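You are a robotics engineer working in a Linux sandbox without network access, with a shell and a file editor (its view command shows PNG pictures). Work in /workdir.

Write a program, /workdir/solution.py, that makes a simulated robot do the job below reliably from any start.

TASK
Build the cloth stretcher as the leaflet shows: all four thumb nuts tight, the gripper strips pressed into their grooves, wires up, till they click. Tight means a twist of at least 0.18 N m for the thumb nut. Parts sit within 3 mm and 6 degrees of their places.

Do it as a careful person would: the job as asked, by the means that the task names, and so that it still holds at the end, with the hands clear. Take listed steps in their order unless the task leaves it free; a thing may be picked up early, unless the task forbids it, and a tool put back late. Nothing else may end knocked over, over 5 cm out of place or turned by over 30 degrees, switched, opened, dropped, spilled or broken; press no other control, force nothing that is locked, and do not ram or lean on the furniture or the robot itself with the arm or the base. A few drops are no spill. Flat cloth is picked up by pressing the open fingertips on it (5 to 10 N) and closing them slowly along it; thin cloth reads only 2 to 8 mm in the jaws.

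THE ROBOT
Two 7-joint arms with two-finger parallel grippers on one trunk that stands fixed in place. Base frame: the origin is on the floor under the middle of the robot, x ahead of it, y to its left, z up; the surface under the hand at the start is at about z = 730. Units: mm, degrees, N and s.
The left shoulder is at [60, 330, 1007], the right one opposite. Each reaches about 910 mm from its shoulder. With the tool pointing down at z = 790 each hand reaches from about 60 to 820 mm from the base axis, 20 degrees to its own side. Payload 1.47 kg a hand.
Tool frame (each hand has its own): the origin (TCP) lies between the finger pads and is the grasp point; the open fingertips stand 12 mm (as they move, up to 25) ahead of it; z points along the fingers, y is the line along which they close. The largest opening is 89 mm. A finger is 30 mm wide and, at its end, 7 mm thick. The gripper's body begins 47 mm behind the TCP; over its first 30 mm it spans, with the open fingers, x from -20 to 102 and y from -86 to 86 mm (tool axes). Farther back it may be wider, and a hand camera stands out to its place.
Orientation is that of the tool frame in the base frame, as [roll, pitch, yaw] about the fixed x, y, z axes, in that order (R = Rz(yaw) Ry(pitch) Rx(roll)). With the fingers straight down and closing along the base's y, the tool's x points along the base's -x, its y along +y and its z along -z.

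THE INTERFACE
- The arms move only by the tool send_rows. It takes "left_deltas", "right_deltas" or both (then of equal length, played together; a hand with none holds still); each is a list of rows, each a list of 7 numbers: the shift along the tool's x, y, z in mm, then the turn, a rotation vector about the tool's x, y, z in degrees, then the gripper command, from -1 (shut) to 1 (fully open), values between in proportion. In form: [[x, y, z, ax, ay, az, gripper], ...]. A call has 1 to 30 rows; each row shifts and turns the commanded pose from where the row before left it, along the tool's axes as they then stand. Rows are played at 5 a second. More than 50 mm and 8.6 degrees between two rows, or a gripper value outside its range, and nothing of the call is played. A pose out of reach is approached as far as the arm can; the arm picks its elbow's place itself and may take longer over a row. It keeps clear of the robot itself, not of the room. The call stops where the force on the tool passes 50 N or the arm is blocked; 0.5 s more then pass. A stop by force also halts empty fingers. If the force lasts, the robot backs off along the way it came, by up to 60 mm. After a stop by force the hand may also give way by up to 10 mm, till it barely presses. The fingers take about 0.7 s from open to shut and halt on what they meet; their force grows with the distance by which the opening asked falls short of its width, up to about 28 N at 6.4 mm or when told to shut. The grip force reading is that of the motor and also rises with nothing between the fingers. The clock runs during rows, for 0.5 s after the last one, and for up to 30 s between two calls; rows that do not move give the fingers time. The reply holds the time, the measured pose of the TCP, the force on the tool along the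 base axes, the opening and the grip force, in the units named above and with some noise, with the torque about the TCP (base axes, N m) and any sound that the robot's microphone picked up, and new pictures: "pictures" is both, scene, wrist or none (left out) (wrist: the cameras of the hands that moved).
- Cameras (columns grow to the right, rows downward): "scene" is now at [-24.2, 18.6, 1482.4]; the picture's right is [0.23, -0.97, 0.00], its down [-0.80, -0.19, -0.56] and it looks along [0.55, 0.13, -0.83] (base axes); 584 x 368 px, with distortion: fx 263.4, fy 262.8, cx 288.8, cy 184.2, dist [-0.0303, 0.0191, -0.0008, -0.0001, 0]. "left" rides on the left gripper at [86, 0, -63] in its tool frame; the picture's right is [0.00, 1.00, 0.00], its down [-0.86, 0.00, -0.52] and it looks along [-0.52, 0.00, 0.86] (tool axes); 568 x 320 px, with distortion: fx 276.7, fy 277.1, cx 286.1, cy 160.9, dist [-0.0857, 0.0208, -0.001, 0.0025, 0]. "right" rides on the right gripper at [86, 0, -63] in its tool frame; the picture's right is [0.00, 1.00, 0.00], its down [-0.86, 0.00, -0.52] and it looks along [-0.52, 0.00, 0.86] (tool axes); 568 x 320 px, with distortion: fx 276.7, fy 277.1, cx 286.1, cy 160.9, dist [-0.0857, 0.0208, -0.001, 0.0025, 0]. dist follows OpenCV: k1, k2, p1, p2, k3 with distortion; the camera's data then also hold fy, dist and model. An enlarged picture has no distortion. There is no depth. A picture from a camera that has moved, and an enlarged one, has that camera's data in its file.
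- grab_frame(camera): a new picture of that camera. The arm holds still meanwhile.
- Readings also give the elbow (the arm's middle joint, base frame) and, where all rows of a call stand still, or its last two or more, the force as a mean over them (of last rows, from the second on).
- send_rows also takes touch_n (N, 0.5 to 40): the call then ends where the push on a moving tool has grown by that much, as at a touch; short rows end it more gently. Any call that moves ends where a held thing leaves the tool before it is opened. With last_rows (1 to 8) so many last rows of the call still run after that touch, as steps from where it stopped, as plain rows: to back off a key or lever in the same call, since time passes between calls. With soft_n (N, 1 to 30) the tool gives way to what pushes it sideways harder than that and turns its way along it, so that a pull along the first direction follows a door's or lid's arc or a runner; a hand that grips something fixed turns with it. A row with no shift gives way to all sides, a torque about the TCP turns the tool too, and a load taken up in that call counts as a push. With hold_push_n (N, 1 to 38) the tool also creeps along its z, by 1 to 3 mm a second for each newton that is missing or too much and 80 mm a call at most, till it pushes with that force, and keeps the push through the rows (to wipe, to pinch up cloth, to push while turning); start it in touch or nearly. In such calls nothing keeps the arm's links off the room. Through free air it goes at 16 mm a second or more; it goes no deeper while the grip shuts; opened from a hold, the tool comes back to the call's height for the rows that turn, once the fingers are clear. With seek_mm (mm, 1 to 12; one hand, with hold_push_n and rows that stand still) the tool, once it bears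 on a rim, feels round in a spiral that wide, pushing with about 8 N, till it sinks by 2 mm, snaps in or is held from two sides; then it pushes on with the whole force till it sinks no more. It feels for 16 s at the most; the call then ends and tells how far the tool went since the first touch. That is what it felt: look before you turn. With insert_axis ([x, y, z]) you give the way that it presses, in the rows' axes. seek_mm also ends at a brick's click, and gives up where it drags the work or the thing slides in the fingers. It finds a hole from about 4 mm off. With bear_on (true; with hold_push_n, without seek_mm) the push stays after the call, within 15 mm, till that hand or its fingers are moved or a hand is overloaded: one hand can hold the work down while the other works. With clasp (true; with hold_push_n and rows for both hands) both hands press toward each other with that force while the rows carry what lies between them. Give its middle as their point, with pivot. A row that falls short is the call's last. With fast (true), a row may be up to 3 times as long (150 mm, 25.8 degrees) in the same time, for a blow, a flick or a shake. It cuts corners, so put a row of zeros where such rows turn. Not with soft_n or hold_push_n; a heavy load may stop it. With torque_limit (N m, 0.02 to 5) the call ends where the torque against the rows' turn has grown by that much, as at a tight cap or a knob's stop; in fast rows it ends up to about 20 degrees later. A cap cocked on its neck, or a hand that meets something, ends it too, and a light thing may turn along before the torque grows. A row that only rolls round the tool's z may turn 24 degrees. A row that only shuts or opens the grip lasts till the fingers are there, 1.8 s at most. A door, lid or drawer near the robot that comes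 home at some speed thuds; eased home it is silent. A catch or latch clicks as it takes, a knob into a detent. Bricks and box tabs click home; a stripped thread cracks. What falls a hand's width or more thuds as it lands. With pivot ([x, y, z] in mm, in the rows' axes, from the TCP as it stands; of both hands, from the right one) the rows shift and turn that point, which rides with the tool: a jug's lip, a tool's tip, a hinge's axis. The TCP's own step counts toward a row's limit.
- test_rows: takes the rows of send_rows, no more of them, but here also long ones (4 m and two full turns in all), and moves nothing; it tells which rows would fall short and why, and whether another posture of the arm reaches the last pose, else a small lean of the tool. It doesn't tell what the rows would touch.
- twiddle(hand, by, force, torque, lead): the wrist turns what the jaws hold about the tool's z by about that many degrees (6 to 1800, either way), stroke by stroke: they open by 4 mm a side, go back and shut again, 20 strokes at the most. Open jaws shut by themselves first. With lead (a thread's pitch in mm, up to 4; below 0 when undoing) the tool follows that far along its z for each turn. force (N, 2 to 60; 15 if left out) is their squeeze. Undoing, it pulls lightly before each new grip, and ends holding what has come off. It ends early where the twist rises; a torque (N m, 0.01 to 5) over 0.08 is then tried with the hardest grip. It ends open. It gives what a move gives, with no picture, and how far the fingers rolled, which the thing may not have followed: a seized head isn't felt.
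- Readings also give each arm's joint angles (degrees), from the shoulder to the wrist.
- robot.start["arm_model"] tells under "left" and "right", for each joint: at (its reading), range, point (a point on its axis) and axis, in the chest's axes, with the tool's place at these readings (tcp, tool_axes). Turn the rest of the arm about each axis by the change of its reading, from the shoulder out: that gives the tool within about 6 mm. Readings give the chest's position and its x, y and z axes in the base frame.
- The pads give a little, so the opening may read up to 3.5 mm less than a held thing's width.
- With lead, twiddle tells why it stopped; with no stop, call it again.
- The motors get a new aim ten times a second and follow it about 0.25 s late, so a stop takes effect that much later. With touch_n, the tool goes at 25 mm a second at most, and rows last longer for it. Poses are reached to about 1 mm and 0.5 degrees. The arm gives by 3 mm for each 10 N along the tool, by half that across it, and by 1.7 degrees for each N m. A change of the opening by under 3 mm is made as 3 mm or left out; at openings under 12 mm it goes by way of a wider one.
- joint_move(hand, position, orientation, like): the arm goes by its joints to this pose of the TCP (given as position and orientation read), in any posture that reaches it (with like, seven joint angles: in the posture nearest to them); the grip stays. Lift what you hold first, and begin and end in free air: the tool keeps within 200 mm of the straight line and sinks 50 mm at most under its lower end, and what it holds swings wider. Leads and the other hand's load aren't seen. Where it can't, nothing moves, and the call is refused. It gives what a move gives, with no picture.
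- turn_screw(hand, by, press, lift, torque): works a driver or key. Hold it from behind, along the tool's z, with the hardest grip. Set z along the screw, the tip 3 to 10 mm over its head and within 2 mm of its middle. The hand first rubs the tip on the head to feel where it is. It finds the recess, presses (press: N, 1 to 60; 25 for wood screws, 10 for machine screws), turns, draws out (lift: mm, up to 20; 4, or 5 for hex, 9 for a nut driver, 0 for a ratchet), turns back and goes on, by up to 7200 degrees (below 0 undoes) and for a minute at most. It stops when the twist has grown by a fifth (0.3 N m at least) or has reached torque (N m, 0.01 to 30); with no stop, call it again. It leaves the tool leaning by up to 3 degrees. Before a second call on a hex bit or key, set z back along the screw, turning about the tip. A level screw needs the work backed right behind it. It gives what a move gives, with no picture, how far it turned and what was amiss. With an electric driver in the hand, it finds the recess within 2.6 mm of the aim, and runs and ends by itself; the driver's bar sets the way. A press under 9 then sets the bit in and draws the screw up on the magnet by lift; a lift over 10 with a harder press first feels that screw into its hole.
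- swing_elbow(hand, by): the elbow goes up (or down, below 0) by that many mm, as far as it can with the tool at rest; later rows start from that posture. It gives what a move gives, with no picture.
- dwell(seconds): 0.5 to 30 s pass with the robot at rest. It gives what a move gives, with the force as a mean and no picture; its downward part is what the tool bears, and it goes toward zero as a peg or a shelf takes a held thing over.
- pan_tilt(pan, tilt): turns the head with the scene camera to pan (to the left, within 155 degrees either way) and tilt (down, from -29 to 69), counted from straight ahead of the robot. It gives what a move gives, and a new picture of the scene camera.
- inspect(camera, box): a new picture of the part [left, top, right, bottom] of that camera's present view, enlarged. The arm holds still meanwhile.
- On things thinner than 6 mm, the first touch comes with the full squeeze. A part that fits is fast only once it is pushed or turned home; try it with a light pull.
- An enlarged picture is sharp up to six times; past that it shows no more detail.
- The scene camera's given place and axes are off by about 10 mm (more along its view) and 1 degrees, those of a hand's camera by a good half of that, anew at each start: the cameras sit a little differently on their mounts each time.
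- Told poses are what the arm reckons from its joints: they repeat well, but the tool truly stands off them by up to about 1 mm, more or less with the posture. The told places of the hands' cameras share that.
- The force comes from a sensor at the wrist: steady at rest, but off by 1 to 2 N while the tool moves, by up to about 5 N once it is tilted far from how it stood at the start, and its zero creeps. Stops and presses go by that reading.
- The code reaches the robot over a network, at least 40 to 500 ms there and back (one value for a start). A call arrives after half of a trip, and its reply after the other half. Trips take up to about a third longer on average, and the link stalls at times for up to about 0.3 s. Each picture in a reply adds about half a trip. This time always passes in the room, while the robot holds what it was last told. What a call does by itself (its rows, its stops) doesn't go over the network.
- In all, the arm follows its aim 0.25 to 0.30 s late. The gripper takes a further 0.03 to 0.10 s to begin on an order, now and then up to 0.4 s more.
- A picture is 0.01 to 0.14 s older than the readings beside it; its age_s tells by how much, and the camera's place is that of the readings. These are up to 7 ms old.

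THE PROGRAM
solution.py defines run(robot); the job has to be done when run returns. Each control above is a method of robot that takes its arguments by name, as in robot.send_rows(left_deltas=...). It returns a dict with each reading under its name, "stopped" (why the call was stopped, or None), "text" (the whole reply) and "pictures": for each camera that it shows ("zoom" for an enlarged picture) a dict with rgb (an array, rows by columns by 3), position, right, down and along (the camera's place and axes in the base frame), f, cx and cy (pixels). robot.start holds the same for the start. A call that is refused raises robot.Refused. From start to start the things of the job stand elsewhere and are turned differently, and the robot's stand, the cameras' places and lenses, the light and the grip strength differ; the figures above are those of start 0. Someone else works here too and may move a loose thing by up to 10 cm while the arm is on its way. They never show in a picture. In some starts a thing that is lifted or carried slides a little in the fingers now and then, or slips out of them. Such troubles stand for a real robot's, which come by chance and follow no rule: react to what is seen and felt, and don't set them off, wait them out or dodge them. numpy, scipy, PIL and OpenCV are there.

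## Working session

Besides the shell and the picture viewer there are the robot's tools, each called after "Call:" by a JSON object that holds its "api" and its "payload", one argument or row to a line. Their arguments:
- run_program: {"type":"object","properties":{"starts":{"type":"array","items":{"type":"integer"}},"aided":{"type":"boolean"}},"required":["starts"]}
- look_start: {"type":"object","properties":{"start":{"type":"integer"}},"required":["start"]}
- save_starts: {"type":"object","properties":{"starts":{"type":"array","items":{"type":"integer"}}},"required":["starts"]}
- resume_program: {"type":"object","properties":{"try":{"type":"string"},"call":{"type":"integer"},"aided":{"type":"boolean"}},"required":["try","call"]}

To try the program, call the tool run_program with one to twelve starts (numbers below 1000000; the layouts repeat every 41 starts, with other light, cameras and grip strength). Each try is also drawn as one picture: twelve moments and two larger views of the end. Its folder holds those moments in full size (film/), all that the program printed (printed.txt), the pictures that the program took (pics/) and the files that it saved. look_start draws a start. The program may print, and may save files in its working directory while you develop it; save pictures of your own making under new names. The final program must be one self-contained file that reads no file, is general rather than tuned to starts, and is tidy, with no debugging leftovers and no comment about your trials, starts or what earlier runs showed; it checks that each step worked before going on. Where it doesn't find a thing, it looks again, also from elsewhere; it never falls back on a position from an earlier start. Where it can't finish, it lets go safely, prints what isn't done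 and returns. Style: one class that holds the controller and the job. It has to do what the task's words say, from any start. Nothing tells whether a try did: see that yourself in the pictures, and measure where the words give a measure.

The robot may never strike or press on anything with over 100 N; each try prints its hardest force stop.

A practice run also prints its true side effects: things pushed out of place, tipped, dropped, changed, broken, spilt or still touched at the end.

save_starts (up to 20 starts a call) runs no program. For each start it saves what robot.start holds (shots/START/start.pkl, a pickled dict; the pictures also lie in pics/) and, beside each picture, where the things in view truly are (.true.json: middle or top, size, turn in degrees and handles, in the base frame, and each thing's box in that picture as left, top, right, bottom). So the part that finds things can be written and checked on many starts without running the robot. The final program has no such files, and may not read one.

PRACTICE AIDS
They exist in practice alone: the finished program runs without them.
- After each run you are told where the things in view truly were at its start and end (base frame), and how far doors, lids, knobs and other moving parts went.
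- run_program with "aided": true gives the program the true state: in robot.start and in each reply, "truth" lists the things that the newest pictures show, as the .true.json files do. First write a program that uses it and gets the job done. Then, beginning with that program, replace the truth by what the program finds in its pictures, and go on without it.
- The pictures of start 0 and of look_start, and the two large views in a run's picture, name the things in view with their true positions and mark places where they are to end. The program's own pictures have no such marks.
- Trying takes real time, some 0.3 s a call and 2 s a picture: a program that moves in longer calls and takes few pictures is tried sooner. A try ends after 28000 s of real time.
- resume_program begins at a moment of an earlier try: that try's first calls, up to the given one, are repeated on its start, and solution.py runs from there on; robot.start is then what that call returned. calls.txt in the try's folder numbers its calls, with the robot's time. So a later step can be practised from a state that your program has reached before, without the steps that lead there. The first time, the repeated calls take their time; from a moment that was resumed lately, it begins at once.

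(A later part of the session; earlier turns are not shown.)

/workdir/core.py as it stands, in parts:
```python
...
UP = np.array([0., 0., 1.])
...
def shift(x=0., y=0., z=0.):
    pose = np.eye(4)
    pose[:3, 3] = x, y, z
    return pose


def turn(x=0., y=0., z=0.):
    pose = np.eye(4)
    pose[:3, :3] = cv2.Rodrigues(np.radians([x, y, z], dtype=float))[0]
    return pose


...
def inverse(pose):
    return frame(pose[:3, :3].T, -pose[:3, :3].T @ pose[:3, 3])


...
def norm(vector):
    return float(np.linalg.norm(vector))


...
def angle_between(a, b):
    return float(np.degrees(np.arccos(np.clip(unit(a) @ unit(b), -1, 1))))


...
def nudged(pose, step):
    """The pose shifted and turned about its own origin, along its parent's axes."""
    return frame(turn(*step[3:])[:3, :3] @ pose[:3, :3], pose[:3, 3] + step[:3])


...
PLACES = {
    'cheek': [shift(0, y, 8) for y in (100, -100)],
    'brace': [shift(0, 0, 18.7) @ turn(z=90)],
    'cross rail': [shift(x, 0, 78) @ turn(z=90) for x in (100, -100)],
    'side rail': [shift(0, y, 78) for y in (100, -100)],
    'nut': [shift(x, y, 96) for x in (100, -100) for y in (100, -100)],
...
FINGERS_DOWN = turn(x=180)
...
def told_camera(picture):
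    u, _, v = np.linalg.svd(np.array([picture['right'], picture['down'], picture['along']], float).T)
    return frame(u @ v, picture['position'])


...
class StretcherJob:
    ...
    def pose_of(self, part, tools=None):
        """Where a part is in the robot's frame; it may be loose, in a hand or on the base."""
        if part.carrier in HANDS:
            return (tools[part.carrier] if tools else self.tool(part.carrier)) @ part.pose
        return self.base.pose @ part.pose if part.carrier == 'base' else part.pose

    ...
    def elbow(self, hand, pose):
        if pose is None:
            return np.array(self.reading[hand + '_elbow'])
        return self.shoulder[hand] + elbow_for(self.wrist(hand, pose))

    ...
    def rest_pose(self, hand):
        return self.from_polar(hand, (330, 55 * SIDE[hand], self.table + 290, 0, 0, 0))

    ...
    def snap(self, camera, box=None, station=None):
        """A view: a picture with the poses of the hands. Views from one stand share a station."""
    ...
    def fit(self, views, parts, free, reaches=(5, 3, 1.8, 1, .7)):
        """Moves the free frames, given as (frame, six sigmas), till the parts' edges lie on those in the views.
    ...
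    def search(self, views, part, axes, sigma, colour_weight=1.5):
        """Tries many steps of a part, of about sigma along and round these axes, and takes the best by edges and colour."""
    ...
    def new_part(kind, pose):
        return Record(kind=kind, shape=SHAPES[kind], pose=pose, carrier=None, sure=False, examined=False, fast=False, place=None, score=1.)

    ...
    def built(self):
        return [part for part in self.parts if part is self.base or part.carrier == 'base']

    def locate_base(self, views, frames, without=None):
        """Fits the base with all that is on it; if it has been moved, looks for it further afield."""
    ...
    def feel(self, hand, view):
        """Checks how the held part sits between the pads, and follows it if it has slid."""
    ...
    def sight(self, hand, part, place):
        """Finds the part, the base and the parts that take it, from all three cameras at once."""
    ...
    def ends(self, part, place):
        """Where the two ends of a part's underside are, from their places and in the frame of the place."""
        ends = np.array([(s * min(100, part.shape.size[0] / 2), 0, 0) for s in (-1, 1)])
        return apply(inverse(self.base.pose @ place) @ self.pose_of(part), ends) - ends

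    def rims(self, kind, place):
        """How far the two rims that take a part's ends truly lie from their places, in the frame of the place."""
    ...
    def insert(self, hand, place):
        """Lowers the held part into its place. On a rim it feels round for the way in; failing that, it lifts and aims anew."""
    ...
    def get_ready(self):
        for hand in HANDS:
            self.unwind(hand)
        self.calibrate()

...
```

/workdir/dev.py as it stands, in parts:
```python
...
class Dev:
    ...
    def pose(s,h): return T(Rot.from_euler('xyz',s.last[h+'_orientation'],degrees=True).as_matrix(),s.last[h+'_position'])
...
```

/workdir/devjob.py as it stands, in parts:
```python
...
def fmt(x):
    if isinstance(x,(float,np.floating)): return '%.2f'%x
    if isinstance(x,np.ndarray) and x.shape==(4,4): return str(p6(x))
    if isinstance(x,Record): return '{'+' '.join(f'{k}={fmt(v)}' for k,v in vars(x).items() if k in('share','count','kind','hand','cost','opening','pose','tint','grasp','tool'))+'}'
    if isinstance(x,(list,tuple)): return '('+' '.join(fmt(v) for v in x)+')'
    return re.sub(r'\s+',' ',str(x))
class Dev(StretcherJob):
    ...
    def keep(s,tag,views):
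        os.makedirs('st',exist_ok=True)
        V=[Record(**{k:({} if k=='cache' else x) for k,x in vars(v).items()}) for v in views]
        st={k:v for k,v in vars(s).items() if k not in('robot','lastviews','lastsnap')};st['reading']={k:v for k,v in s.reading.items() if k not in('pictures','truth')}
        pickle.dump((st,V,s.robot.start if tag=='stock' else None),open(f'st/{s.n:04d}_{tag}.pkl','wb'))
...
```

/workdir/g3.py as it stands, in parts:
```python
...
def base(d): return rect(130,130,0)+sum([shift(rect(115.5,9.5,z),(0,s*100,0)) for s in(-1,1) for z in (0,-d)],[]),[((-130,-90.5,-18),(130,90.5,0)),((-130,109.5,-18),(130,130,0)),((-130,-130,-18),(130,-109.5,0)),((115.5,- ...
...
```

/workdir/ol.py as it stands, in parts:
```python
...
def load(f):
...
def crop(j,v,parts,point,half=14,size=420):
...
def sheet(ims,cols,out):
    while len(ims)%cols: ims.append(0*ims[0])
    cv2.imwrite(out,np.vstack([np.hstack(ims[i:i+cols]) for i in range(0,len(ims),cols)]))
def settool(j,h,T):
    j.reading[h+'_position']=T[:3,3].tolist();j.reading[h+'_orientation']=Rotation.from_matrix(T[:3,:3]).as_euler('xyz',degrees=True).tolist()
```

View /tmp/a.png

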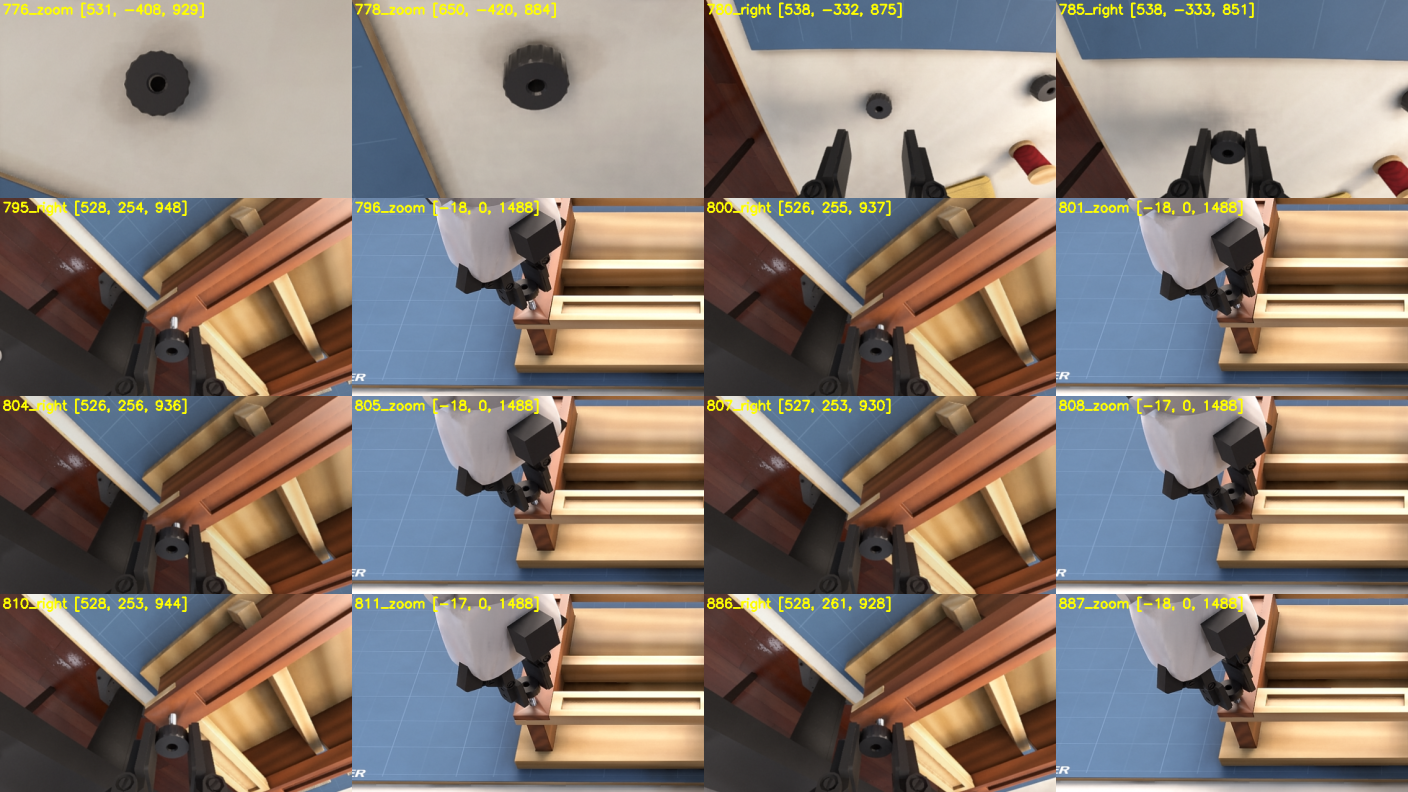

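```bash
cd /workdir; cat > solution.py <<'E'
import sys
sys.path.insert(0,'/workdir')
from devjob import *
def run(robot):
    j=Dev(robot)
    j.get_ready();j.keep('end',[])
E
```

```text
(no output)
```

Call:
{"api": "run_program", "payload": {
  "starts": [36],
  "aided": true
}}

```text
start 36: the program ran to its end; ended at 68 s after 48 calls; force stops 0; side effects: none; picture: runs/050_start36/film.png
truly, at the start (base frame, mm): side cheek middle [602.0, -88.0, 788.0], turned 0.0 degrees; side cheek middle [602.0, -142.0, 788.0], turned 0.0 degrees; brace middle [808.0, 444.0, 752.0], turned 75.0 degrees; cross rail middle [722.0, 418.0, 747.0], turned -90.0 degrees; cross rail middle [647.0, 418.0, 747.0], turned -90.0 degrees; side rail middle [572.0, 418.0, 747.0], turned -90.0 degrees; side rail middle [456.0, 507.0, 747.0], turned 101.0 degrees; thumb nut middle [704.0, -395.0, 737.0], turned -33.0 degrees; thumb nut middle [539.0, -417.0, 737.0], turned 142.0 degrees; thumb nut middle [420.0, -287.0, 741.0], turned 149.0 degrees; thumb nut middle [478.0, -338.0, 745.0], turned -176.0 degrees; gripper strip middle [690.0, -198.0, 746.0], turned 0.0 degrees; gripper strip middle [690.0, -248.0, 746.0], turned 0.0 degrees; gripper strip middle [514.0, -198.0, 746.0], turned 0.0 degrees; gripper strip middle [514.0, -248.0, 746.0], turned 0.0 degrees; stretcher base middle [612.0, 90.0, 747.0], turned -90.0 degrees
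truly, at the end (base frame, mm): side cheek middle [602.0, -88.0, 788.0], turned 0.0 degrees; side cheek middle [602.0, -142.0, 788.0], turned 0.0 degrees; brace middle [808.0, 444.0, 752.0], turned 75.0 degrees; cross rail middle [722.0, 418.0, 747.0], turned -90.0 degrees; cross rail middle [647.0, 418.0, 747.0], turned -90.0 degrees; side rail middle [572.0, 418.0, 747.0], turned -90.0 degrees; side rail middle [456.0, 507.0, 747.0], turned 101.0 degrees; thumb nut middle [704.0, -395.0, 737.0], turned -33.0 degrees; thumb nut middle [539.0, -417.0, 737.0], turned 142.0 degrees; thumb nut middle [420.0, -287.0, 741.0], turned 149.0 degrees; thumb nut middle [478.0, -338.0, 745.0], turned -176.0 degrees; gripper strip middle [690.0, -198.0, 746.0], turned 0.0 degrees; gripper strip middle [690.0, -248.0, 746.0], turned 0.0 degrees; gripper strip middle [514.0, -198.0, 746.0], turned 0.0 degrees; gripper strip middle [514.0, -248.0, 746.0], turned 0.0 degrees; yellow t-shirt middle [615.0, -760.0, 732.0], its own corners (two of the hem, then the upper outer ends) [[433.0, -895.0, 732.0], [433.0, -626.0, 735.0], [703.0, -551.0, 733.0], [703.0, -969.0, 733.0]], the middle of its top edge [776.0, -760.0, 732.0], 100% lying open
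```

```bash
cd /workdir; cp fin_v2.py solution.py; ls runs/050*/st; grep -n "def locate_base" -A32 src/30_find.py
```

```text
0044_stock.pkl
0048_end.pkl
0048_id.pkl
477:    def locate_base(self, views, frames, without=None):
478-        """Fits the base with all that is on it; if it has been moved, looks for it further afield."""
479-        base, before, options = self.base, self.base.pose, []
480-        for sigma in (0, 4, 8):
481-            base.pose = before
482-            for spot in self.sightings(views, 'base', before[:2, 3], (260, 260), 1) if sigma == 8 else ():
483-                yaw = wrap(heading(spot.pose[:3, 0]) - heading(before[:3, 0]), 90)
484-                base.pose = shift(*(spot.pose - before)[:2, 3]) @ before @ turn(z=yaw)
485-            if sigma:
486-                self.search(views, base, np.eye(3), (sigma, sigma, .3, .02, .02, sigma / 3))
487-            results = self.fit(views, [part for part in self.built() if part is not without], frames, (4, 2.5, 1.5, 1))
488-            overall = sum(result.share * result.count for result in results) / max(1, sum(result.count for result in results))
489-            options.append((max(overall, results[0].share - .1), sigma, base.pose))
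490-            if options[-1][0] > .7:
491-                return
492-        share, _, base.pose = max(options)
493-        if share < .5:
494-            base.pose = before
495-            raise Trouble('the base does not show where it was')
496-
497-    def unseen(self):
498-        """The kinds of which not all parts are accounted for."""
499-        return [kind for kind in SEARCH_ORDER if sum(part.kind == kind for part in self.parts) < len(PLACES[kind])]
500-
501-    def sweep(self):
502-        """Looks for missing parts with the hand cameras, from above and aslant: about the stretcher first, then all over the table."""
503-        last = self.releases[-1][1] if self.releases else self.base.pose[:3, 3]
504-        middles = [apply(self.mat.pose, (x, y, 0)) for y in (-600, -320, -30, 300, 520) for x in (-110, 170)]
505-        middles.sort(key=lambda point: norm(point - last))
506-        for stage, middle in enumerate([self.base.pose[:3, 3] + 40 * UP] + middles):
507-            views = []
508-            for toward in ((0, 0, 1), (0, .7, 1), (-.7, 0, 1), (0, -.7, 1)) if self.unseen() else ():
509-                stand = self.best_viewpoint(middle, 400, self.about(np.array(toward)), across=self.mat.pose[:3, 1])
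```

```bash
cd /workdir; cat > t72.py <<'E'
from ol import *
import json
j,_=load('runs/050_start36/st/0048_end.pkl')
D='runs/049_start36/pics/'
def pic(n):
    f=glob.glob(D+f'{n:03d}_*.png')[0];p=json.load(open(f[:-3]+'json'));p['rgb']=cv2.imread(f)[...,::-1].copy();return p
queue=[]
def call(c,**a):
    p=queue.pop(0);return {'pictures':{'zoom':p,'right':p,'left':p}}
j.call=call
j.base.pose=shift(575.5,86,j.base.pose[2,3])@turn(z=.7)
j.parts=[j.base]
for kind in ('cheek','brace','cross rail','side rail'):
    for pl in PLACES[kind]:
        p=j.new_part(kind,pl);p.carrier='base';p.place=pl;p.fast=p.sure=True;j.parts.append(p)
pl=PLACES['nut'][3];p=j.new_part('nut',pl);p.carrier='base';p.place=pl;p.fast=p.sure=True;j.parts.append(p)
place=PLACES['nut'][2]
settool(j,'left',j.rest_pose('left'));j.reading['left_elbow']=j.elbow('left',j.rest_pose('left'))
def at(n):
    T=told_camera(pic(n))@inverse(j.told_mount['right']);settool(j,'right',T);j.reading['right_elbow']=j.elbow('right',T);j.reading['right_grip_width']=26.;return T
T=at(785)
nut=j.new_part('nut',shift(0,0,27.25)@FINGERS_DOWN);nut.carrier='right';nut.sure=True
nut.grasp=Record(tool=inverse(nut.pose),width=26,firm=True,cost=0);j.held['right']=nut;j.parts.append(nut)
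queue[:]=[pic(785)];v=j.snap('right');j.feel('right',v);print('feel',fmt(nut.pose),j.fit([v],[nut],[],(.7,)))
ims=[crop(j,v,[nut],j.pose_of(nut)[:3,3],24,340)]
for n in (795,800,804,807,810,815,819,823,826):
    T=at(n);queue[:]=[pic(n),pic(n+1)]
    views=[]
    j.side_views=lambda cam,*a:[] if cam=='left' else [j.snap('scene',(0,0,1,1))]
    os_=j.locate_base
    def lb(vs,fr,without=None): views[:]=vs;return StretcherJob.locate_base(j,vs,fr,without)
    j.locate_base=lb
    r=j.sight('right',nut,place)
    print(n,fmt(T[:3,3]),'sh %.2f'%r.share,'nut',fmt(nut.pose),'base',fmt(j.base.pose),'ends',fmt(j.ends(nut,place)[0]),fmt(j.rims('nut',place)[0]))
    if n in (795,807,810):
        ims+=[crop(j,v,[nut]+j.built()[1:],j.pose_of(nut)[:3,3],24 if k==0 else 40,340) for k,v in enumerate(views)]
sheet(ims,4,'/tmp/a.png')
E
python t72.py
```

```text
feel [  -0.1     0.01   27.16 -180.      0.      0.  ] [namespace(share=np.float64(0.622707047413305), count=97, evidence=np.float64(21.602583599090575))]
795 [473.36 186.92 883.78] sh 0.75 nut [   0.45    0.14   25.86 -179.98    0.     -0.03] base [574.64  84.57 738.54   0.09  -0.07  -0.11] ends [ 4.1 -7.48 23.3 ] [ 0.01 -0.13 0.01]
800 [471.28 188.25 873.04] sh 0.82 nut [   0.85    0.27   25.44 -179.95   -0.     -0.29] base [574.49  84.65 738.6    0.11  -0.1   -0.12] ends [ 2.64 -6.22 13.04] [-0.06 -0.26 0. ]
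804 [471.7 188.95 873.17] sh 0.85 nut [   0.51    0.4    25.79 -179.93   -0.     -0.56] base [574.53  84.82 738.71   0.12  -0.14  -0.13] ends [ 2.73 -6.25 12.95] [-0.06 -0.3 -0. ]
807 [472.44 185.52 866.88] sh 0.80 nut [   0.49    0.61   26.14 -179.89   -0.     -1.38] base [574.47  84.76 738.52   0.05  -0.21   0.05] ends [ 4.27 -9.54 6.83] [-0.06 -0.39 -0. ]
810 [472.99 185.91 880.95] sh 0.84 nut [   0.23    0.7    26.41 -179.87   -0.     -1.74] base [574.6   84.9  738.21   0.1   -0.32   0.07] ends [ 4.91 -9.42 21.11] [-0.04 -0.51 0.02]
815 [470.91 188.19 872.98] sh 0.86 nut [   0.23    0.72   26.41 -179.88   -0.     -2.11] base [574.73  84.87 738.61   0.09  -0.35   0.09] ends [ 2.42 -7.4 13.13] [ 0.05 -0.55 0.04]
819 [471.09 189.2 872.84] sh 0.88 nut [   0.14    0.75   26.27 -179.87   -0.     -2.15] base [574.61  84.95 738.6    0.06  -0.4    0.07] ends [ 2.59 -6.96 13.45] [ 0.04 -0.52 0.03]
823 [472.67 186.16 866.76] sh 0.83 nut [   0.18    0.81   26.52 -179.88   -0.     -1.63] base [574.67  84.8  738.66   0.08  -0.45   0.13] ends [ 4.38 -9.75 7.05] [-0.05 -0.62 0.03]
826 [472.87 186.2 881.63] sh 0.89 nut [   0.35    0.87   26.37 -179.88   -0.     -1.16] base [574.64  84.68 738.55   0.11  -0.41   0.12] ends [ 4.76 -9.47 21.99] [ 0.05 -0.56 0.05]
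```

View /tmp/a.png

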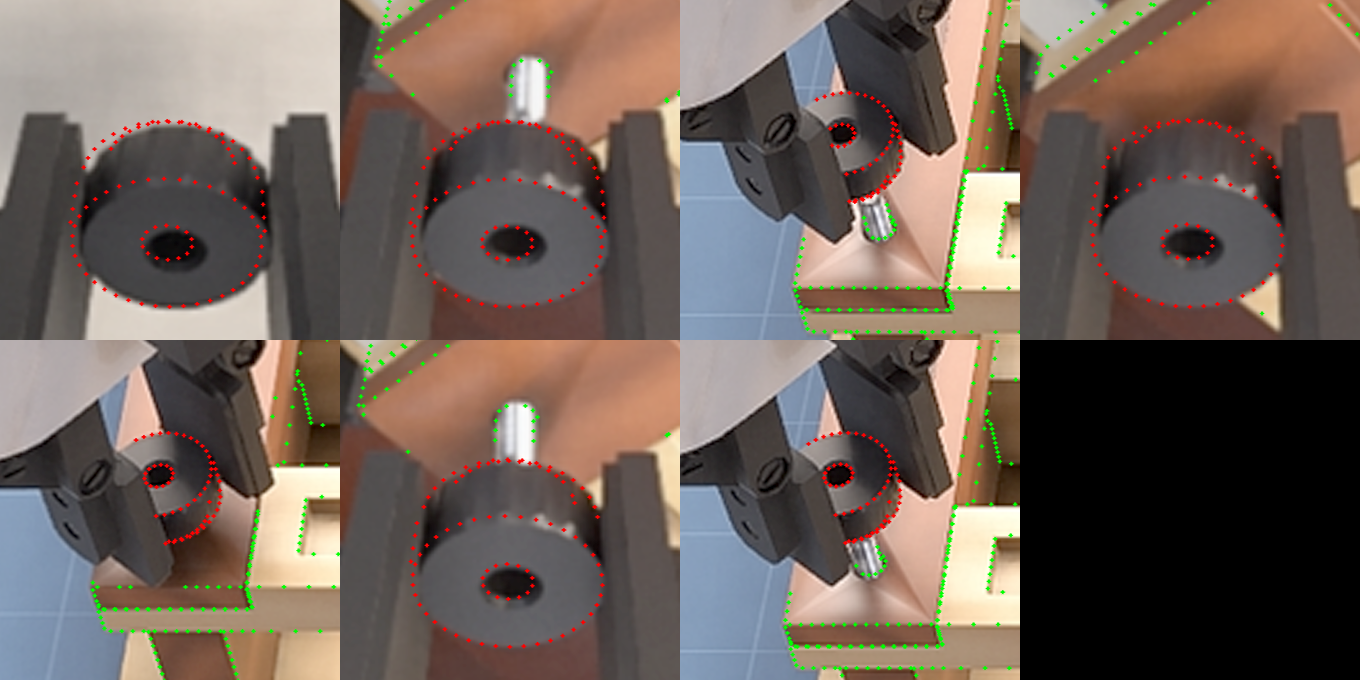

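```bash
cd /workdir; sed -i 's/fmt(j.ends(nut,place)\[0\])/fmt(j.ends(nut,place).mean(0))/; s/for n in (795,800,804,807,810,815,819,823,826):/for n in (795,800,804,807,810,815,819,823,826,831,835,838,841,846,850,853,858,862,866,869,874,878,881,886):/' t72.py; python t72.py | cut -c1-200 | sed 's/  */ /g'
```

```text
feel [ -0.1 0.01 27.16 -180. 0. 0. ] [namespace(share=np.float64(0.622707047413305), count=97, evidence=np.float64(21.602583599090575))]
795 [473.36 186.92 883.78] sh 0.75 nut [ 0.45 0.14 25.86 -179.98 0. -0.03] base [574.64 84.57 738.54 0.09 -0.07 -0.11] ends [-0.86 2.74 23.34] [ 0.01 -0.13 0.01]
800 [471.28 188.25 873.04] sh 0.82 nut [ 0.85 0.27 25.44 -179.95 -0. -0.29] base [574.49 84.65 738.6 0.11 -0.1 -0.12] ends [-2.24 3.93 12.98] [-0.06 -0.26 0. ]
804 [471.7 188.95 873.17] sh 0.85 nut [ 0.51 0.4 25.79 -179.93 -0. -0.56] base [574.53 84.82 738.71 0.12 -0.14 -0.13] ends [-2.15 3.9 12.69] [-0.06 -0.3 -0. ]
807 [472.44 185.52 866.88] sh 0.80 nut [ 0.49 0.61 26.14 -179.89 -0. -1.38] base [574.47 84.76 738.52 0.05 -0.21 0.05] ends [-0.55 0.56 6.51] [-0.06 -0.39 -0. ]
810 [472.99 185.91 880.95] sh 0.84 nut [ 0.23 0.7 26.41 -179.87 -0. -1.74] base [574.6 84.9 738.21 0.1 -0.32 0.07] ends [ 0.1 0.67 20.72] [-0.04 -0.51 0.02]
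815 [470.91 188.19 872.98] sh 0.86 nut [ 0.23 0.72 26.41 -179.88 -0. -2.11] base [574.73 84.87 738.61 0.09 -0.35 0.09] ends [-2.49 2.75 12.45] [ 0.05 -0.55 0.04]
819 [471.09 189.2 872.84] sh 0.88 nut [ 0.14 0.75 26.27 -179.87 -0. -2.15] base [574.61 84.95 738.6 0.06 -0.4 0.07] ends [-2.31 3.17 12.59] [ 0.04 -0.52 0.03]
823 [472.67 186.16 866.76] sh 0.83 nut [ 0.18 0.81 26.52 -179.88 -0. -1.63] base [574.67 84.8 738.66 0.08 -0.45 0.13] ends [-0.44 0.33 6.27] [-0.05 -0.62 0.03]
826 [472.87 186.2 881.63] sh 0.89 nut [ 0.35 0.87 26.37 -179.88 -0. -1.16] base [574.64 84.68 738.55 0.11 -0.41 0.12] ends [-0.07 0.62 21.27] [ 0.05 -0.56 0.05]
831 [469.77 187.77 872.72] sh 0.88 nut [ 0.43 0.93 26.37 -179.88 -0. -1.02] base [574.42 84.77 738.61 0.13 -0.38 0.11] ends [-3.2 2.17 12.22] [ 0.15 -0.56 0.07]
835 [470.26 188.61 872.68] sh 0.88 nut [ 0.54 0.94 26.31 -179.9 -0. -0.86] base [574.72 84.96 738.53 0.12 -0.37 0.12] ends [-3.14 2.58 12.33] [ 0.21 -0.56 0.08]
838 [472.58 184.86 866.54] sh 0.83 nut [ 0.55 0.94 26.4 -179.9 -0. 0.13] base [574.59 84.8 738.57 0.14 -0.45 0.19] ends [-0.27 -0.74 6.13] [ 0.1 -0.66 0.08]
841 [472.93 184.56 881.08] sh 0.82 nut [ 0.68 0.92 26.25 -179.91 -0. 0.54] base [574.6 84.88 738.62 0.07 -0.39 0.24] ends [ 0.21 -1.02 20.78] [ 0.28 -0.51 0.09]
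846 [471.32 190.06 872.7 ] sh 0.84 nut [ 0.71 0.92 26.24 -179.92 -0. 0.77] base [574.5 84.91 738.8 0.05 -0.39 0.22] ends [-1.87 3.88 12.29] [ 0.3 -0.51 0.09]
850 [471.59 191.01 872.69] sh 0.87 nut [ 0.83 0.93 26.2 -179.92 -0. 1.02] base [574.65 84.77 738.82 0.01 -0.4 0.21] ends [-1.66 4.74 12.41] [ 0.31 -0.41 0.08]
853 [468.48 191.45 872.45] sh 0.88 nut [ 0.63 0.98 26.35 -179.92 -0. 1.09] base [574.62 84.61 738.68 0.04 -0.39 0.34] ends [-4.5 5.44 12.11] [ 0.13 -0.55 0.08]
858 [471.49 191.21 872.56] sh 0.85 nut [ 0.7 1. 26.31 -179.91 -0. 1.11] base [574.76 84.62 738.68 0.05 -0.39 0.33] ends [-1.92 5.1 12.24] [ 0.05 -0.58 0.08]
862 [471.49 191.21 872.55] sh 0.88 nut [ 0.62 0.99 26.35 -179.91 -0. 1.05] base [574.47 84.73 738.65 0.05 -0.38 0.33] ends [-1.48 4.93 12.22] [ 0.01 -0.57 0.08]
866 [469.71 195.05 872.58] sh 0.85 nut [ 0.53 0.94 26.44 -179.92 -0. 0.93] base [574.57 84.75 738.76 -0.01 -0.39 0.32] ends [-3.52 8.57 12.17] [-0.04 -0.54 0.07]
869 [469.8 194.42 874.45] sh 0.86 nut [ 0.58 0.99 26.39 -179.91 -0. 0.97] base [574.52 84.64 738.65 -0. -0.41 0.28] ends [-3.3 7.97 14.24] [-0.06 -0.59 0.06]
874 [470.91 190.64 872.43] sh 0.86 nut [ 0.54 0.98 26.44 -179.91 -0. 0.99] base [574.41 84.77 738.44 -0. -0.38 0.29] ends [-2.34 4.09 12.32] [ 0.02 -0.53 0.07]
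878 [471.06 191.04 872.44] sh 0.89 nut [ 0.55 1.01 26.42 -179.9 -0. 1. ] base [574.39 84.84 738.48 -0.01 -0.37 0.3 ] ends [-2.1 4.45 12.28] [ 0.03 -0.48 0.06]
881 [468.8 190.89 872.37] sh 0.90 nut [ 0.45 1.05 26.4 -179.89 -0. 0.78] base [574.49 84.68 738.56 0.01 -0.38 0.32] ends [-4.28 4.54 12.16] [ 0.01 -0.49 0.08]
886 [470.85 189.1 872.62] sh 0.88 nut [ 0.38 1. 26.52 -179.91 -0. 0.69] base [574.18 84.89 738.71 0.02 -0.4 0.35] ends [-2.18 2.36 12.17] [-0.02 -0.42 0.09]
```

```bash
cd /workdir; python - <<'E'
s=open('t72.py').read()
s=s[:s.index('ims=[crop')]+'''
j.note=lambda*a:None
rng=np.random.default_rng(0);b0=shift(574.6,84.7,738.5)@turn(z=-.1);n0=nut.pose
import copy
for k in range(24):
    d=rng.standard_normal(6)*(2.5,2.5,1,.2,.2,.8)
    j.base.pose=nudged(b0,d);nut.pose=n0
    for p in j.built()[1:]: p.pose=p.place
    out=[]
    at(795);out.append(fmt(j.ends(nut,place).mean(0)))
    for n in (795,800,807):
        T=at(n);queue[:]=[pic(n),pic(n+1)]
        j.side_views=lambda cam,*a:[] if cam=='left' else [j.snap('scene',(0,0,1,1))]
        views=[]
        def lb(vs,fr,without=None): views[:]=vs;return StretcherJob.locate_base(j,vs,fr,without)
        j.locate_base=lb
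        r=j.sight('right',nut,place)
        R=j.fit(views,j.built(),[],(1,));ov=sum(r.share*r.count for r in R)/sum(r.count for r in R)
        out.append(fmt(j.ends(nut,place).mean(0)-j.rims('nut',place)[0])+' %.2f/%.2f'%(ov,R[0].share))
    print(fmt(d),*out)
'''
open('t73.py','w').write(s)
E
python t73.py | sed 's/  */ /g'
```

```text
feel [ -0.1 0.01 27.16 -180. 0. 0. ] [namespace(share=np.float64(0.622707047413305), count=97, evidence=np.float64(21.602583599090575))]
[ 0.31 -0.33 0.64 0.02 -0.11 0.29] [-0.96 2.97 21.64] [ 0.17 2.18 22.88] 0.87/0.94 [-1.31 3.55 12.56] 0.90/0.97 [-0.05 0.37 6.24] 0.88/0.99
[ 3.26 2.37 -0.7 -0.25 -0.12 0.03] [-4.32 -0.76 23.5 ] [-0.71 2.28 23.77] 0.79/0.67 [-1.45 3.5 12.72] 0.83/0.76 [-0.21 0.18 6.3 ] 0.89/0.99
[-5.81 -0.55 -1.25 -0.15 -0.11 -0.25] [ 4.2 1.91 23.82] [-1. 2.93 23.7 ] 0.84/0.91 [-1.96 4.32 13.22] 0.85/0.89 [-0.48 1.09 6.56] 0.89/0.99
[ 1.03 2.61 -0.13 0.27 -0.13 0.28] [-1.64 0.54 22.01] [ 0.62 3.05 23.65] 0.80/0.89 [-1.23 3.74 12.65] 0.90/0.94 [-0.03 0.43 6.27] 0.89/0.99
[ 2.26 0.24 -0.74 -0.18 -0.09 0.18] [-3.14 1.78 23.36] [-0.68 2.65 23.2 ] 0.86/0.87 [-1.9 4.23 13.12] 0.87/0.90 [-0.39 1.07 6.51] 0.88/0.99
[-2.52 -0.52 -0.16 0.11 0.04 0.28] [ 1.56 3.32 22.02] [-0.22 2.4 23.22] 0.85/0.83 [-2.11 3.44 12.47] 0.86/0.88 [-0.35 0.35 6.26] 0.88/0.97
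[-1.63 -0.32 0.78 0.3 -0.25 1.21] [ 2.96 5.1 21.23] [ 1.84 3.23 23.6 ] 0.79/0.82 [-1.18 3.57 12.68] 0.90/0.99 [-0.08 0.3 6.27] 0.89/0.99
[ 3.36 1.95 0.26 -0.06 0.29 1.57] [-2.57 2.83 21.45] [-0.79 2.19 22.75] 0.77/0.96 [-2.17 3.9 12.76] 0.80/0.81 [-0.59 0.98 6.65] 0.82/0.80
[ 4.5 3.29 0.36 -0.24 -0. 0.53] [-4.97 -0.75 22.19] [-0.16 2.63 23.29] 0.83/0.82 [-1.49 4.03 13.01] 0.83/0.79 [-0.29 0.84 6.56] 0.88/0.99
[-3.22 0.99 0.43 0.14 -0.24 -0.53] [ 1.39 0.48 21.86] [ 1.01 2.15 22.97] 0.88/0.97 [-1.12 3.25 12.5 ] 0.89/0.99 [-0.09 0.13 6.23] 0.88/0.99
[-1.09 -2.92 1.74 -0.1 0.07 -0.21] [-0.81 4.44 20.45] [-0.18 2.44 23.06] 0.84/0.82 [-1.93 3.66 12.6 ] 0.86/0.89 [-0.32 0.59 6.37] 0.88/0.99
[ 3.96 3.3 0.63 -0.44 0.01 0.55] [-4.41 -1.13 22.24] [-0.85 2.79 23.43] 0.82/0.82 [-2.02 4.33 13.25] 0.80/0.64 [-0.6 1.26 6.8 ] 0.88/0.98
[ 2.51 -1.54 1.82 -0.26 -0.13 0.75] [-2.27 4.43 21.02] [ 0.29 2.48 23.25] 0.85/0.93 [-1.2 3.88 12.96] 0.88/0.96 [0.21 0.9 6.73] 0.89/0.99
[ 0.12 5.01 0.19 -0.13 -0.08 -0.87] [-2.81 -4.74 22.29] [-0.64 2.64 23.14] 0.86/0.88 [-1.93 4.21 13.09] 0.87/0.90 [-0.38 1.05 6.49] 0.88/0.99
[-3.19 1.58 0.58 0.26 -0.15 1.35] [ 4.53 3.33 21.34] [ 0.26 2.35 22.99] 0.87/0.97 [-1.32 3.46 12.36] 0.89/0.96 [0.02 0.34 6.15] 0.89/0.99
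[-0.72 3.94 -0.43 -0.15 0.05 0.83] [ 0.66 -0.72 22.73] [ 0.16 3.69 24.32] 0.74/0.70 [-1.86 4.61 13.43] 0.81/0.80 [-0.23 1.57 7.11] 0.86/0.95
[ 0.4 -1.46 -1.34 -0.28 0.1 0.79] [-0.56 4.36 23.8 ] [-0.02 3.7 24.47] 0.70/0.55 [-1.72 4.76 13.78] 0.77/0.63 [-0.29 1.72 7.3 ] 0.83/0.86
[-0.41 -2.69 0.87 -0.26 -0.14 0.5 ] [ 0.23 5.11 21.97] [ 0.83 3.16 24.24] 0.76/0.68 [-1.06 3.86 13.02] 0.87/0.92 [0.18 0.62 6.71] 0.89/0.99
[-5.63 0.97 -0.58 0.02 -0.02 0.16] [ 4.56 1.44 22.7 ] [-0.14 2.58 23.31] 0.85/0.87 [-1.66 3.78 12.72] 0.86/0.85 [-0.24 0.66 6.42] 0.88/0.99
[ 1.74 -1.9 1.42 0.15 0.17 0.93] [-1.76 5.93 20.14] [-0.33 2.35 22.91] 0.83/0.81 [-2.03 3.41 12.29] 0.84/0.90 [-0.24 0.42 6.14] 0.89/0.95
[ 1.97 2.11 0.08 -0.29 -0.03 -0.62] [-4.36 -1.74 22.6 ] [ 0.03 2.4 23.25] 0.85/0.87 [-1.4 3.88 12.98] 0.84/0.84 [-0.03 0.85 6.69] 0.88/0.99
[-3.56 0.65 -0.57 -0.21 -0.21 0.21] [ 2.99 1.38 23.42] [ 0.29 2.23 23.14] 0.87/0.94 [-1.22 3.63 12.78] 0.88/0.98 [0.01 0.56 6.45] 0.89/0.99
[ 0.9 3.31 -0.01 0.21 0.28 0.92] [-1.25 0.83 21.28] [-0.15 2.29 22.13] 0.76/0.88 [-2.14 3.73 12.52] 0.82/0.86 [-0.25 0.85 6.43] 0.86/0.88
[-5.91 3.07 0.34 0.08 0.07 0.31] [ 4.91 -0.3 21.52] [ 0.36 3.25 23.86] 0.76/0.83 [-1.43 3.97 12.83] 0.86/0.83 [-0. 0.8 6.52] 0.89/0.97
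```

```bash
cd /workdir; cat > t74.py <<'E'
import glob,re,numpy as np,collections
R=collections.defaultdict(list)
for f in sorted(glob.glob('runs/04[1-8]*/log.txt')):
    kind=None
    for l in open(f):
        m=re.search(r' ADD (.*) cpu',l)
        if m: kind=m[1]
        if ' insert 0 ' in l:
            g=re.findall(r'\[\[(.*?)\]\]',l)
            r=np.array(re.sub(r'[\[\]]',' ',g[1]).split(),float).reshape(2,2)
            R[kind].append((np.linalg.norm(r.mean(0)) if kind=='nut' else abs(r).max(),f,l.split()[0]))
for k,v in R.items():
    a=np.array([x[0] for x in v]);print(k,len(a),np.percentile(a,[50,90,97,99,100]).round(2),[(round(x[0],1),x[1][5:-8],x[2]) for x in sorted(v)[-4:]])
E
python t74.py; grep -n "def survey" -A16 src/30_find.py
```

```text
cheek 143 [0. 0. 0. 0. 0.] [(np.float64(0.0), '048_start305', '102'), (np.float64(0.0), '048_start305', '135'), (np.float64(0.0), '048_start306', '198'), (np.float64(0.0), '048_start306', '93')]
brace 72 [0.28 0.42 0.47 0.5  0.55] [(np.float64(0.5), '043_start232', '194'), (np.float64(0.5), '045_start266', '295'), (np.float64(0.5), '045_start271', '161'), (np.float64(0.6), '043_start230', '206')]
cross rail 143 [0.46 0.73 0.93 1.   1.25] [(np.float64(0.9), '043_start234', '271'), (np.float64(1.0), '048_start304', '218'), (np.float64(1.0), '043_start247', '265'), (np.float64(1.2), '044_start257', '266')]
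side rail 142 [0.45 1.38 1.77 1.82 1.89] [(np.float64(1.8), '048_start297', '368'), (np.float64(1.8), '048_start301', '271'), (np.float64(1.8), '041_start124', '300'), (np.float64(1.9), '046_start292', '316')]
nut 284 [0.48 1.04 1.18 1.34 1.75] [(np.float64(1.3), '043_start249', '471'), (np.float64(1.4), '045_start267', '388'), (np.float64(1.5), '048_start304', '403'), (np.float64(1.8), '043_start250', '358')]
strip 288 [0.46 0.82 1.13 1.26 1.48] [(np.float64(1.3), '048_start306', '877'), (np.float64(1.3), '046_start293', '627'), (np.float64(1.4), '043_start233', '560'), (np.float64(1.5), '043_start249', '619')]
466:    def survey(self):
467-        """Looks over the whole table anew, with the arms out of the way."""
468-        for hand in HANDS:
469-            self.park(hand)
470-        views = self.scene_views()
471-        self.locate_base(views, [(self.base, (3, 3, .3, .02, .02, 1))])
472-        self.take_stock(self.snap('scene'), views)
473-
474-    def built(self):
475-        return [part for part in self.parts if part is self.base or part.carrier == 'base']
476-
477-    def locate_base(self, views, frames, without=None):
478-        """Fits the base with all that is on it; if it has been moved, looks for it further afield."""
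479-        base, before, options = self.base, self.base.pose, []
480-        for sigma in (0, 4, 8):
481-            base.pose = before
482-            for spot in self.sightings(views, 'base', before[:2, 3], (260, 260), 1) if sigma == 8 else ():
```

```bash
cd /workdir; sed 's/(2.5,2.5,1,.2,.2,.8)/(4,4,3,.8,.8,2)/; s/range(24)/range(20)/' t73.py > t75.py; python t75.py | sed 's/  */ /g' | cut -c1-200
```

```text
feel [ -0.1 0.01 27.16 -180. 0. 0. ] [namespace(share=np.float64(0.622707047413305), count=97, evidence=np.float64(21.602583599090575))]
[ 0.5 -0.53 1.92 0.08 -0.43 0.72] [ 0.29 4.05 20.81] [ 0.36 2.25 23.11] 0.89/0.95 [-1.26 3.54 12.61] 0.89/0.98 [-0.07 0.31 6.26] 0.88/0.99
[ 5.22 3.79 -2.11 -1.01 -0.5 0.08] [-5.39 -3.71 26.88] [-2.9 1.22 28.49] 0.61/0.73 [-4.89 2.27 17.77] 0.61/0.71 [-3.63 -0.79 11.04] 0.57/0.72
[-9.3 -0.88 -3.74 -0.59 -0.44 -0.63] [ 7.73 0.7 27.61] [-1.5 -0.11 27.25] 0.72/0.79 [-3.16 1.26 16.25] 0.71/0.84 [-2.09 -1.72 9.39] 0.71/0.89
[ 1.65 4.17 -0.39 1.09 -0.53 0.7 ] [-0.71 1.41 21.55] [-0.02 2.36 23.03] 0.75/0.81 [-1.72 3.31 12.39] 0.79/0.82 [-0.36 0.18 6.24] 0.82/0.85
[ 3.61 0.38 -2.23 -0.74 -0.37 0.44] [-3.44 0.94 26.33] [-1.23 -0.26 26.88] 0.73/0.83 [-3.04 1.12 16.07] 0.71/0.86 [-1.95 -1.99 9.46] 0.67/0.84
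[-4.04 -0.84 -0.48 0.43 0.17 0.71] [ 3.59 5.02 21.53] [-0.24 2.57 23.08] 0.82/0.83 [-1.88 3.54 12.37] 0.83/0.88 [-0.06 0.45 6.08] 0.90/0.95
[-2.62 -0.52 2.35 1.19 -1.01 3.03] [ 8.88 10.04 19.22] [ 2.54 2.74 21.27] 0.73/0.73 [ 0.39 3.72 11.07] 0.77/0.76 [1.47 0.45 5.36] 0.82/0.83
[ 5.38 3.13 0.79 -0.25 1.17 3.92] [-2.13 5.58 19.66] [-2.18 2.27 22.01] 0.73/0.83 [-3.53 3.56 11.53] 0.75/0.93 [-1.9 0.47 5.33] 0.73/0.92
[ 7.21 5.26 1.07 -0.97 -0. 1.31] [-6.35 -2.72 22.7 ] [ 0.04 2.09 22.85] 0.70/0.88 [-1.54 3.52 12.32] 0.74/0.93 [-0. 0.85 6.5 ] 0.79/0.89
[-5.15 1.58 1.29 0.56 -0.95 -1.32] [ 3.4 -0.58 21.46] [ 1.55 2.3 22.97] 0.86/0.96 [-0.21 3.45 12.52] 0.89/0.98 [0.49 0.35 6.25] 0.88/0.99
[-1.75 -4.68 5.22 -0.4 0.26 -0.52] [-1.12 5.07 17.18] [ 0.6 2.05 21.05] 0.64/0.83 [-1.19 3.2 10.91] 0.67/0.84 [0.52 1.11 5.98] 0.76/0.78
[ 6.33 5.28 1.9 -1.76 0.04 1.37] [-5.49 -4.29 23.12] [ 0.02 -0.39 25.43] 0.65/0.63 [-2.39 0.89 15.32] 0.65/0.60 [-1.09 -1.96 8.76] 0.64/0.73
[ 4.02 -2.47 5.47 -1.06 -0.53 1.87] [-0.91 5.81 19.56] [ 0.79 1.63 23.33] 0.74/0.85 [-1.08 2.97 12.96] 0.76/0.87 [0.24 0.01 6.56] 0.82/0.92
[ 0.2 8.01 0.57 -0.51 -0.3 -2.18] [ -4.43 -10.9 22.92] [ 0.46 2.48 23.65] 0.88/0.94 [-1.31 3.81 13.26] 0.87/0.97 [-0.06 0.76 6.84] 0.88/0.99
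[-5.11 2.52 1.74 1.04 -0.6 3.38] [11.05 7.13 19.49] [ 1.48 2.52 21.47] 0.77/0.79 [-0.38 3.05 11.4 ] 0.85/0.81 [ 0.4 -0.08 5.47] 0.89/0.96
[-1.15 6.3 -1.3 -0.59 0.2 2.06] [ 2.85 -1.89 24.08] [-1.69 1.26 24.17] 0.63/0.94 [-1.71 4.38 13.45] 0.74/0.49 [-0.41 1.61 7.38] 0.80/0.71
[ 0.64 -2.34 -4.02 -1.12 0.4 1.98] [ 0.74 5.49 27.5 ] [-2.55 0.3 27.73] 0.65/0.50 [-3.91 1.52 16.64] 0.62/0.46 [-2.48 -1.53 10.07] 0.61/0.83
[-0.66 -4.3 2.62 -1.02 -0.57 1.24] [ 2.74 6.44 22.4 ] [ 0.71 1.66 23.73] 0.76/0.86 [-1.16 3.04 13.26] 0.81/0.86 [0.21 0.33 7.09] 0.82/0.89
[-9. 1.55 -1.74 0.09 -0.06 0.4 ] [ 8.46 1.38 23.82] [ 0.69 3.52 24.2 ] 0.77/0.87 [-1.26 4.07 12.91] 0.87/0.84 [0.28 1.1 6.78] 0.89/0.99
[ 2.78 -3.03 4.26 0.58 0.67 2.33] [-1.11 10.42 15.56] [ 2.08 4.49 17.06] 0.53/0.67 [0.27 5.62 6.55] 0.51/0.71 [1.11 3.1 0.85] 0.53/0.71
```

```bash
cd /workdir; export OMP_NUM_THREADS=1; cat > t76.py <<'E'
from ol import *
import multiprocessing as mp
def one(d):
    out=[]
    for f in sorted(glob.glob(d+'/st/*_add.pkl')+glob.glob(d+'/st/*_end.pkl')+glob.glob(d+'/st/*_room.pkl')):
        st=pickle.load(open(f,'rb'))[0];b=st['base'].pose
        out.append((b[2,3]-st['table']-8,angle_between(b[:3,2],UP),f))
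    return out
if __name__=='__main__':
    R=sum(mp.Pool(2).map(one,sorted(glob.glob('runs/04[3-8]_*'))),[])
    a=np.array([r[:2] for r in R]);print(len(a),np.percentile(a[:,0],[0,1,10,50,90,99,100]),np.percentile(a[:,1],[50,90,99,100]))
    for r in sorted(R,key=lambda r:-r[1])[:6]+sorted(R,key=lambda r:-abs(r[0]))[:6]: print(fmt(r))
E
python t76.py; grep -n "self.table =" -B3 -A3 src/30_find.py
```

```text
2019 [-1.76 -0.85 -0.33  0.11  0.54  1.    1.31] [0.1  0.24 0.41 0.56]
(0.10 0.56 runs/044_start253/st/0669_add.pkl)
(0.10 0.56 runs/044_start253/st/0669_room.pkl)
(-0.24 0.55 runs/044_start253/st/0688_add.pkl)
(-0.24 0.55 runs/044_start253/st/0688_room.pkl)
(1.15 0.49 runs/043_start247/st/0482_add.pkl)
(1.15 0.49 runs/043_start247/st/0482_room.pkl)
(-1.76 0.10 runs/043_start231/st/0768_end.pkl)
(1.31 0.15 runs/045_start271/st/0723_add.pkl)
(1.31 0.15 runs/045_start271/st/0723_room.pkl)
(-1.27 0.17 runs/043_start250/st/0477_add.pkl)
(-1.27 0.17 runs/043_start250/st/0477_room.pkl)
(1.25 0.14 runs/043_start249/st/0136_room.pkl)
441-        if self.fit(views, [base], free + self.stations(views, but_last=False), (2, 1.5, 1, .7, .7))[0].share < .75:
442-            raise Trouble('the cameras do not agree on the base')
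443-        base.pose = shift(*base.pose[:3, 3]) @ turn(z=heading(base.pose[:3, 0]))
444:        self.table = base.pose[2, 3] - 8
445-        views, error = self.scene_views(), (self.mount['scene'], (10, 10, 15, 1, 1, 1))
446-        self.lock_on(views, self.mount['scene'])
447-        self.fit(views, [base], [error], (2, 1.3))
```

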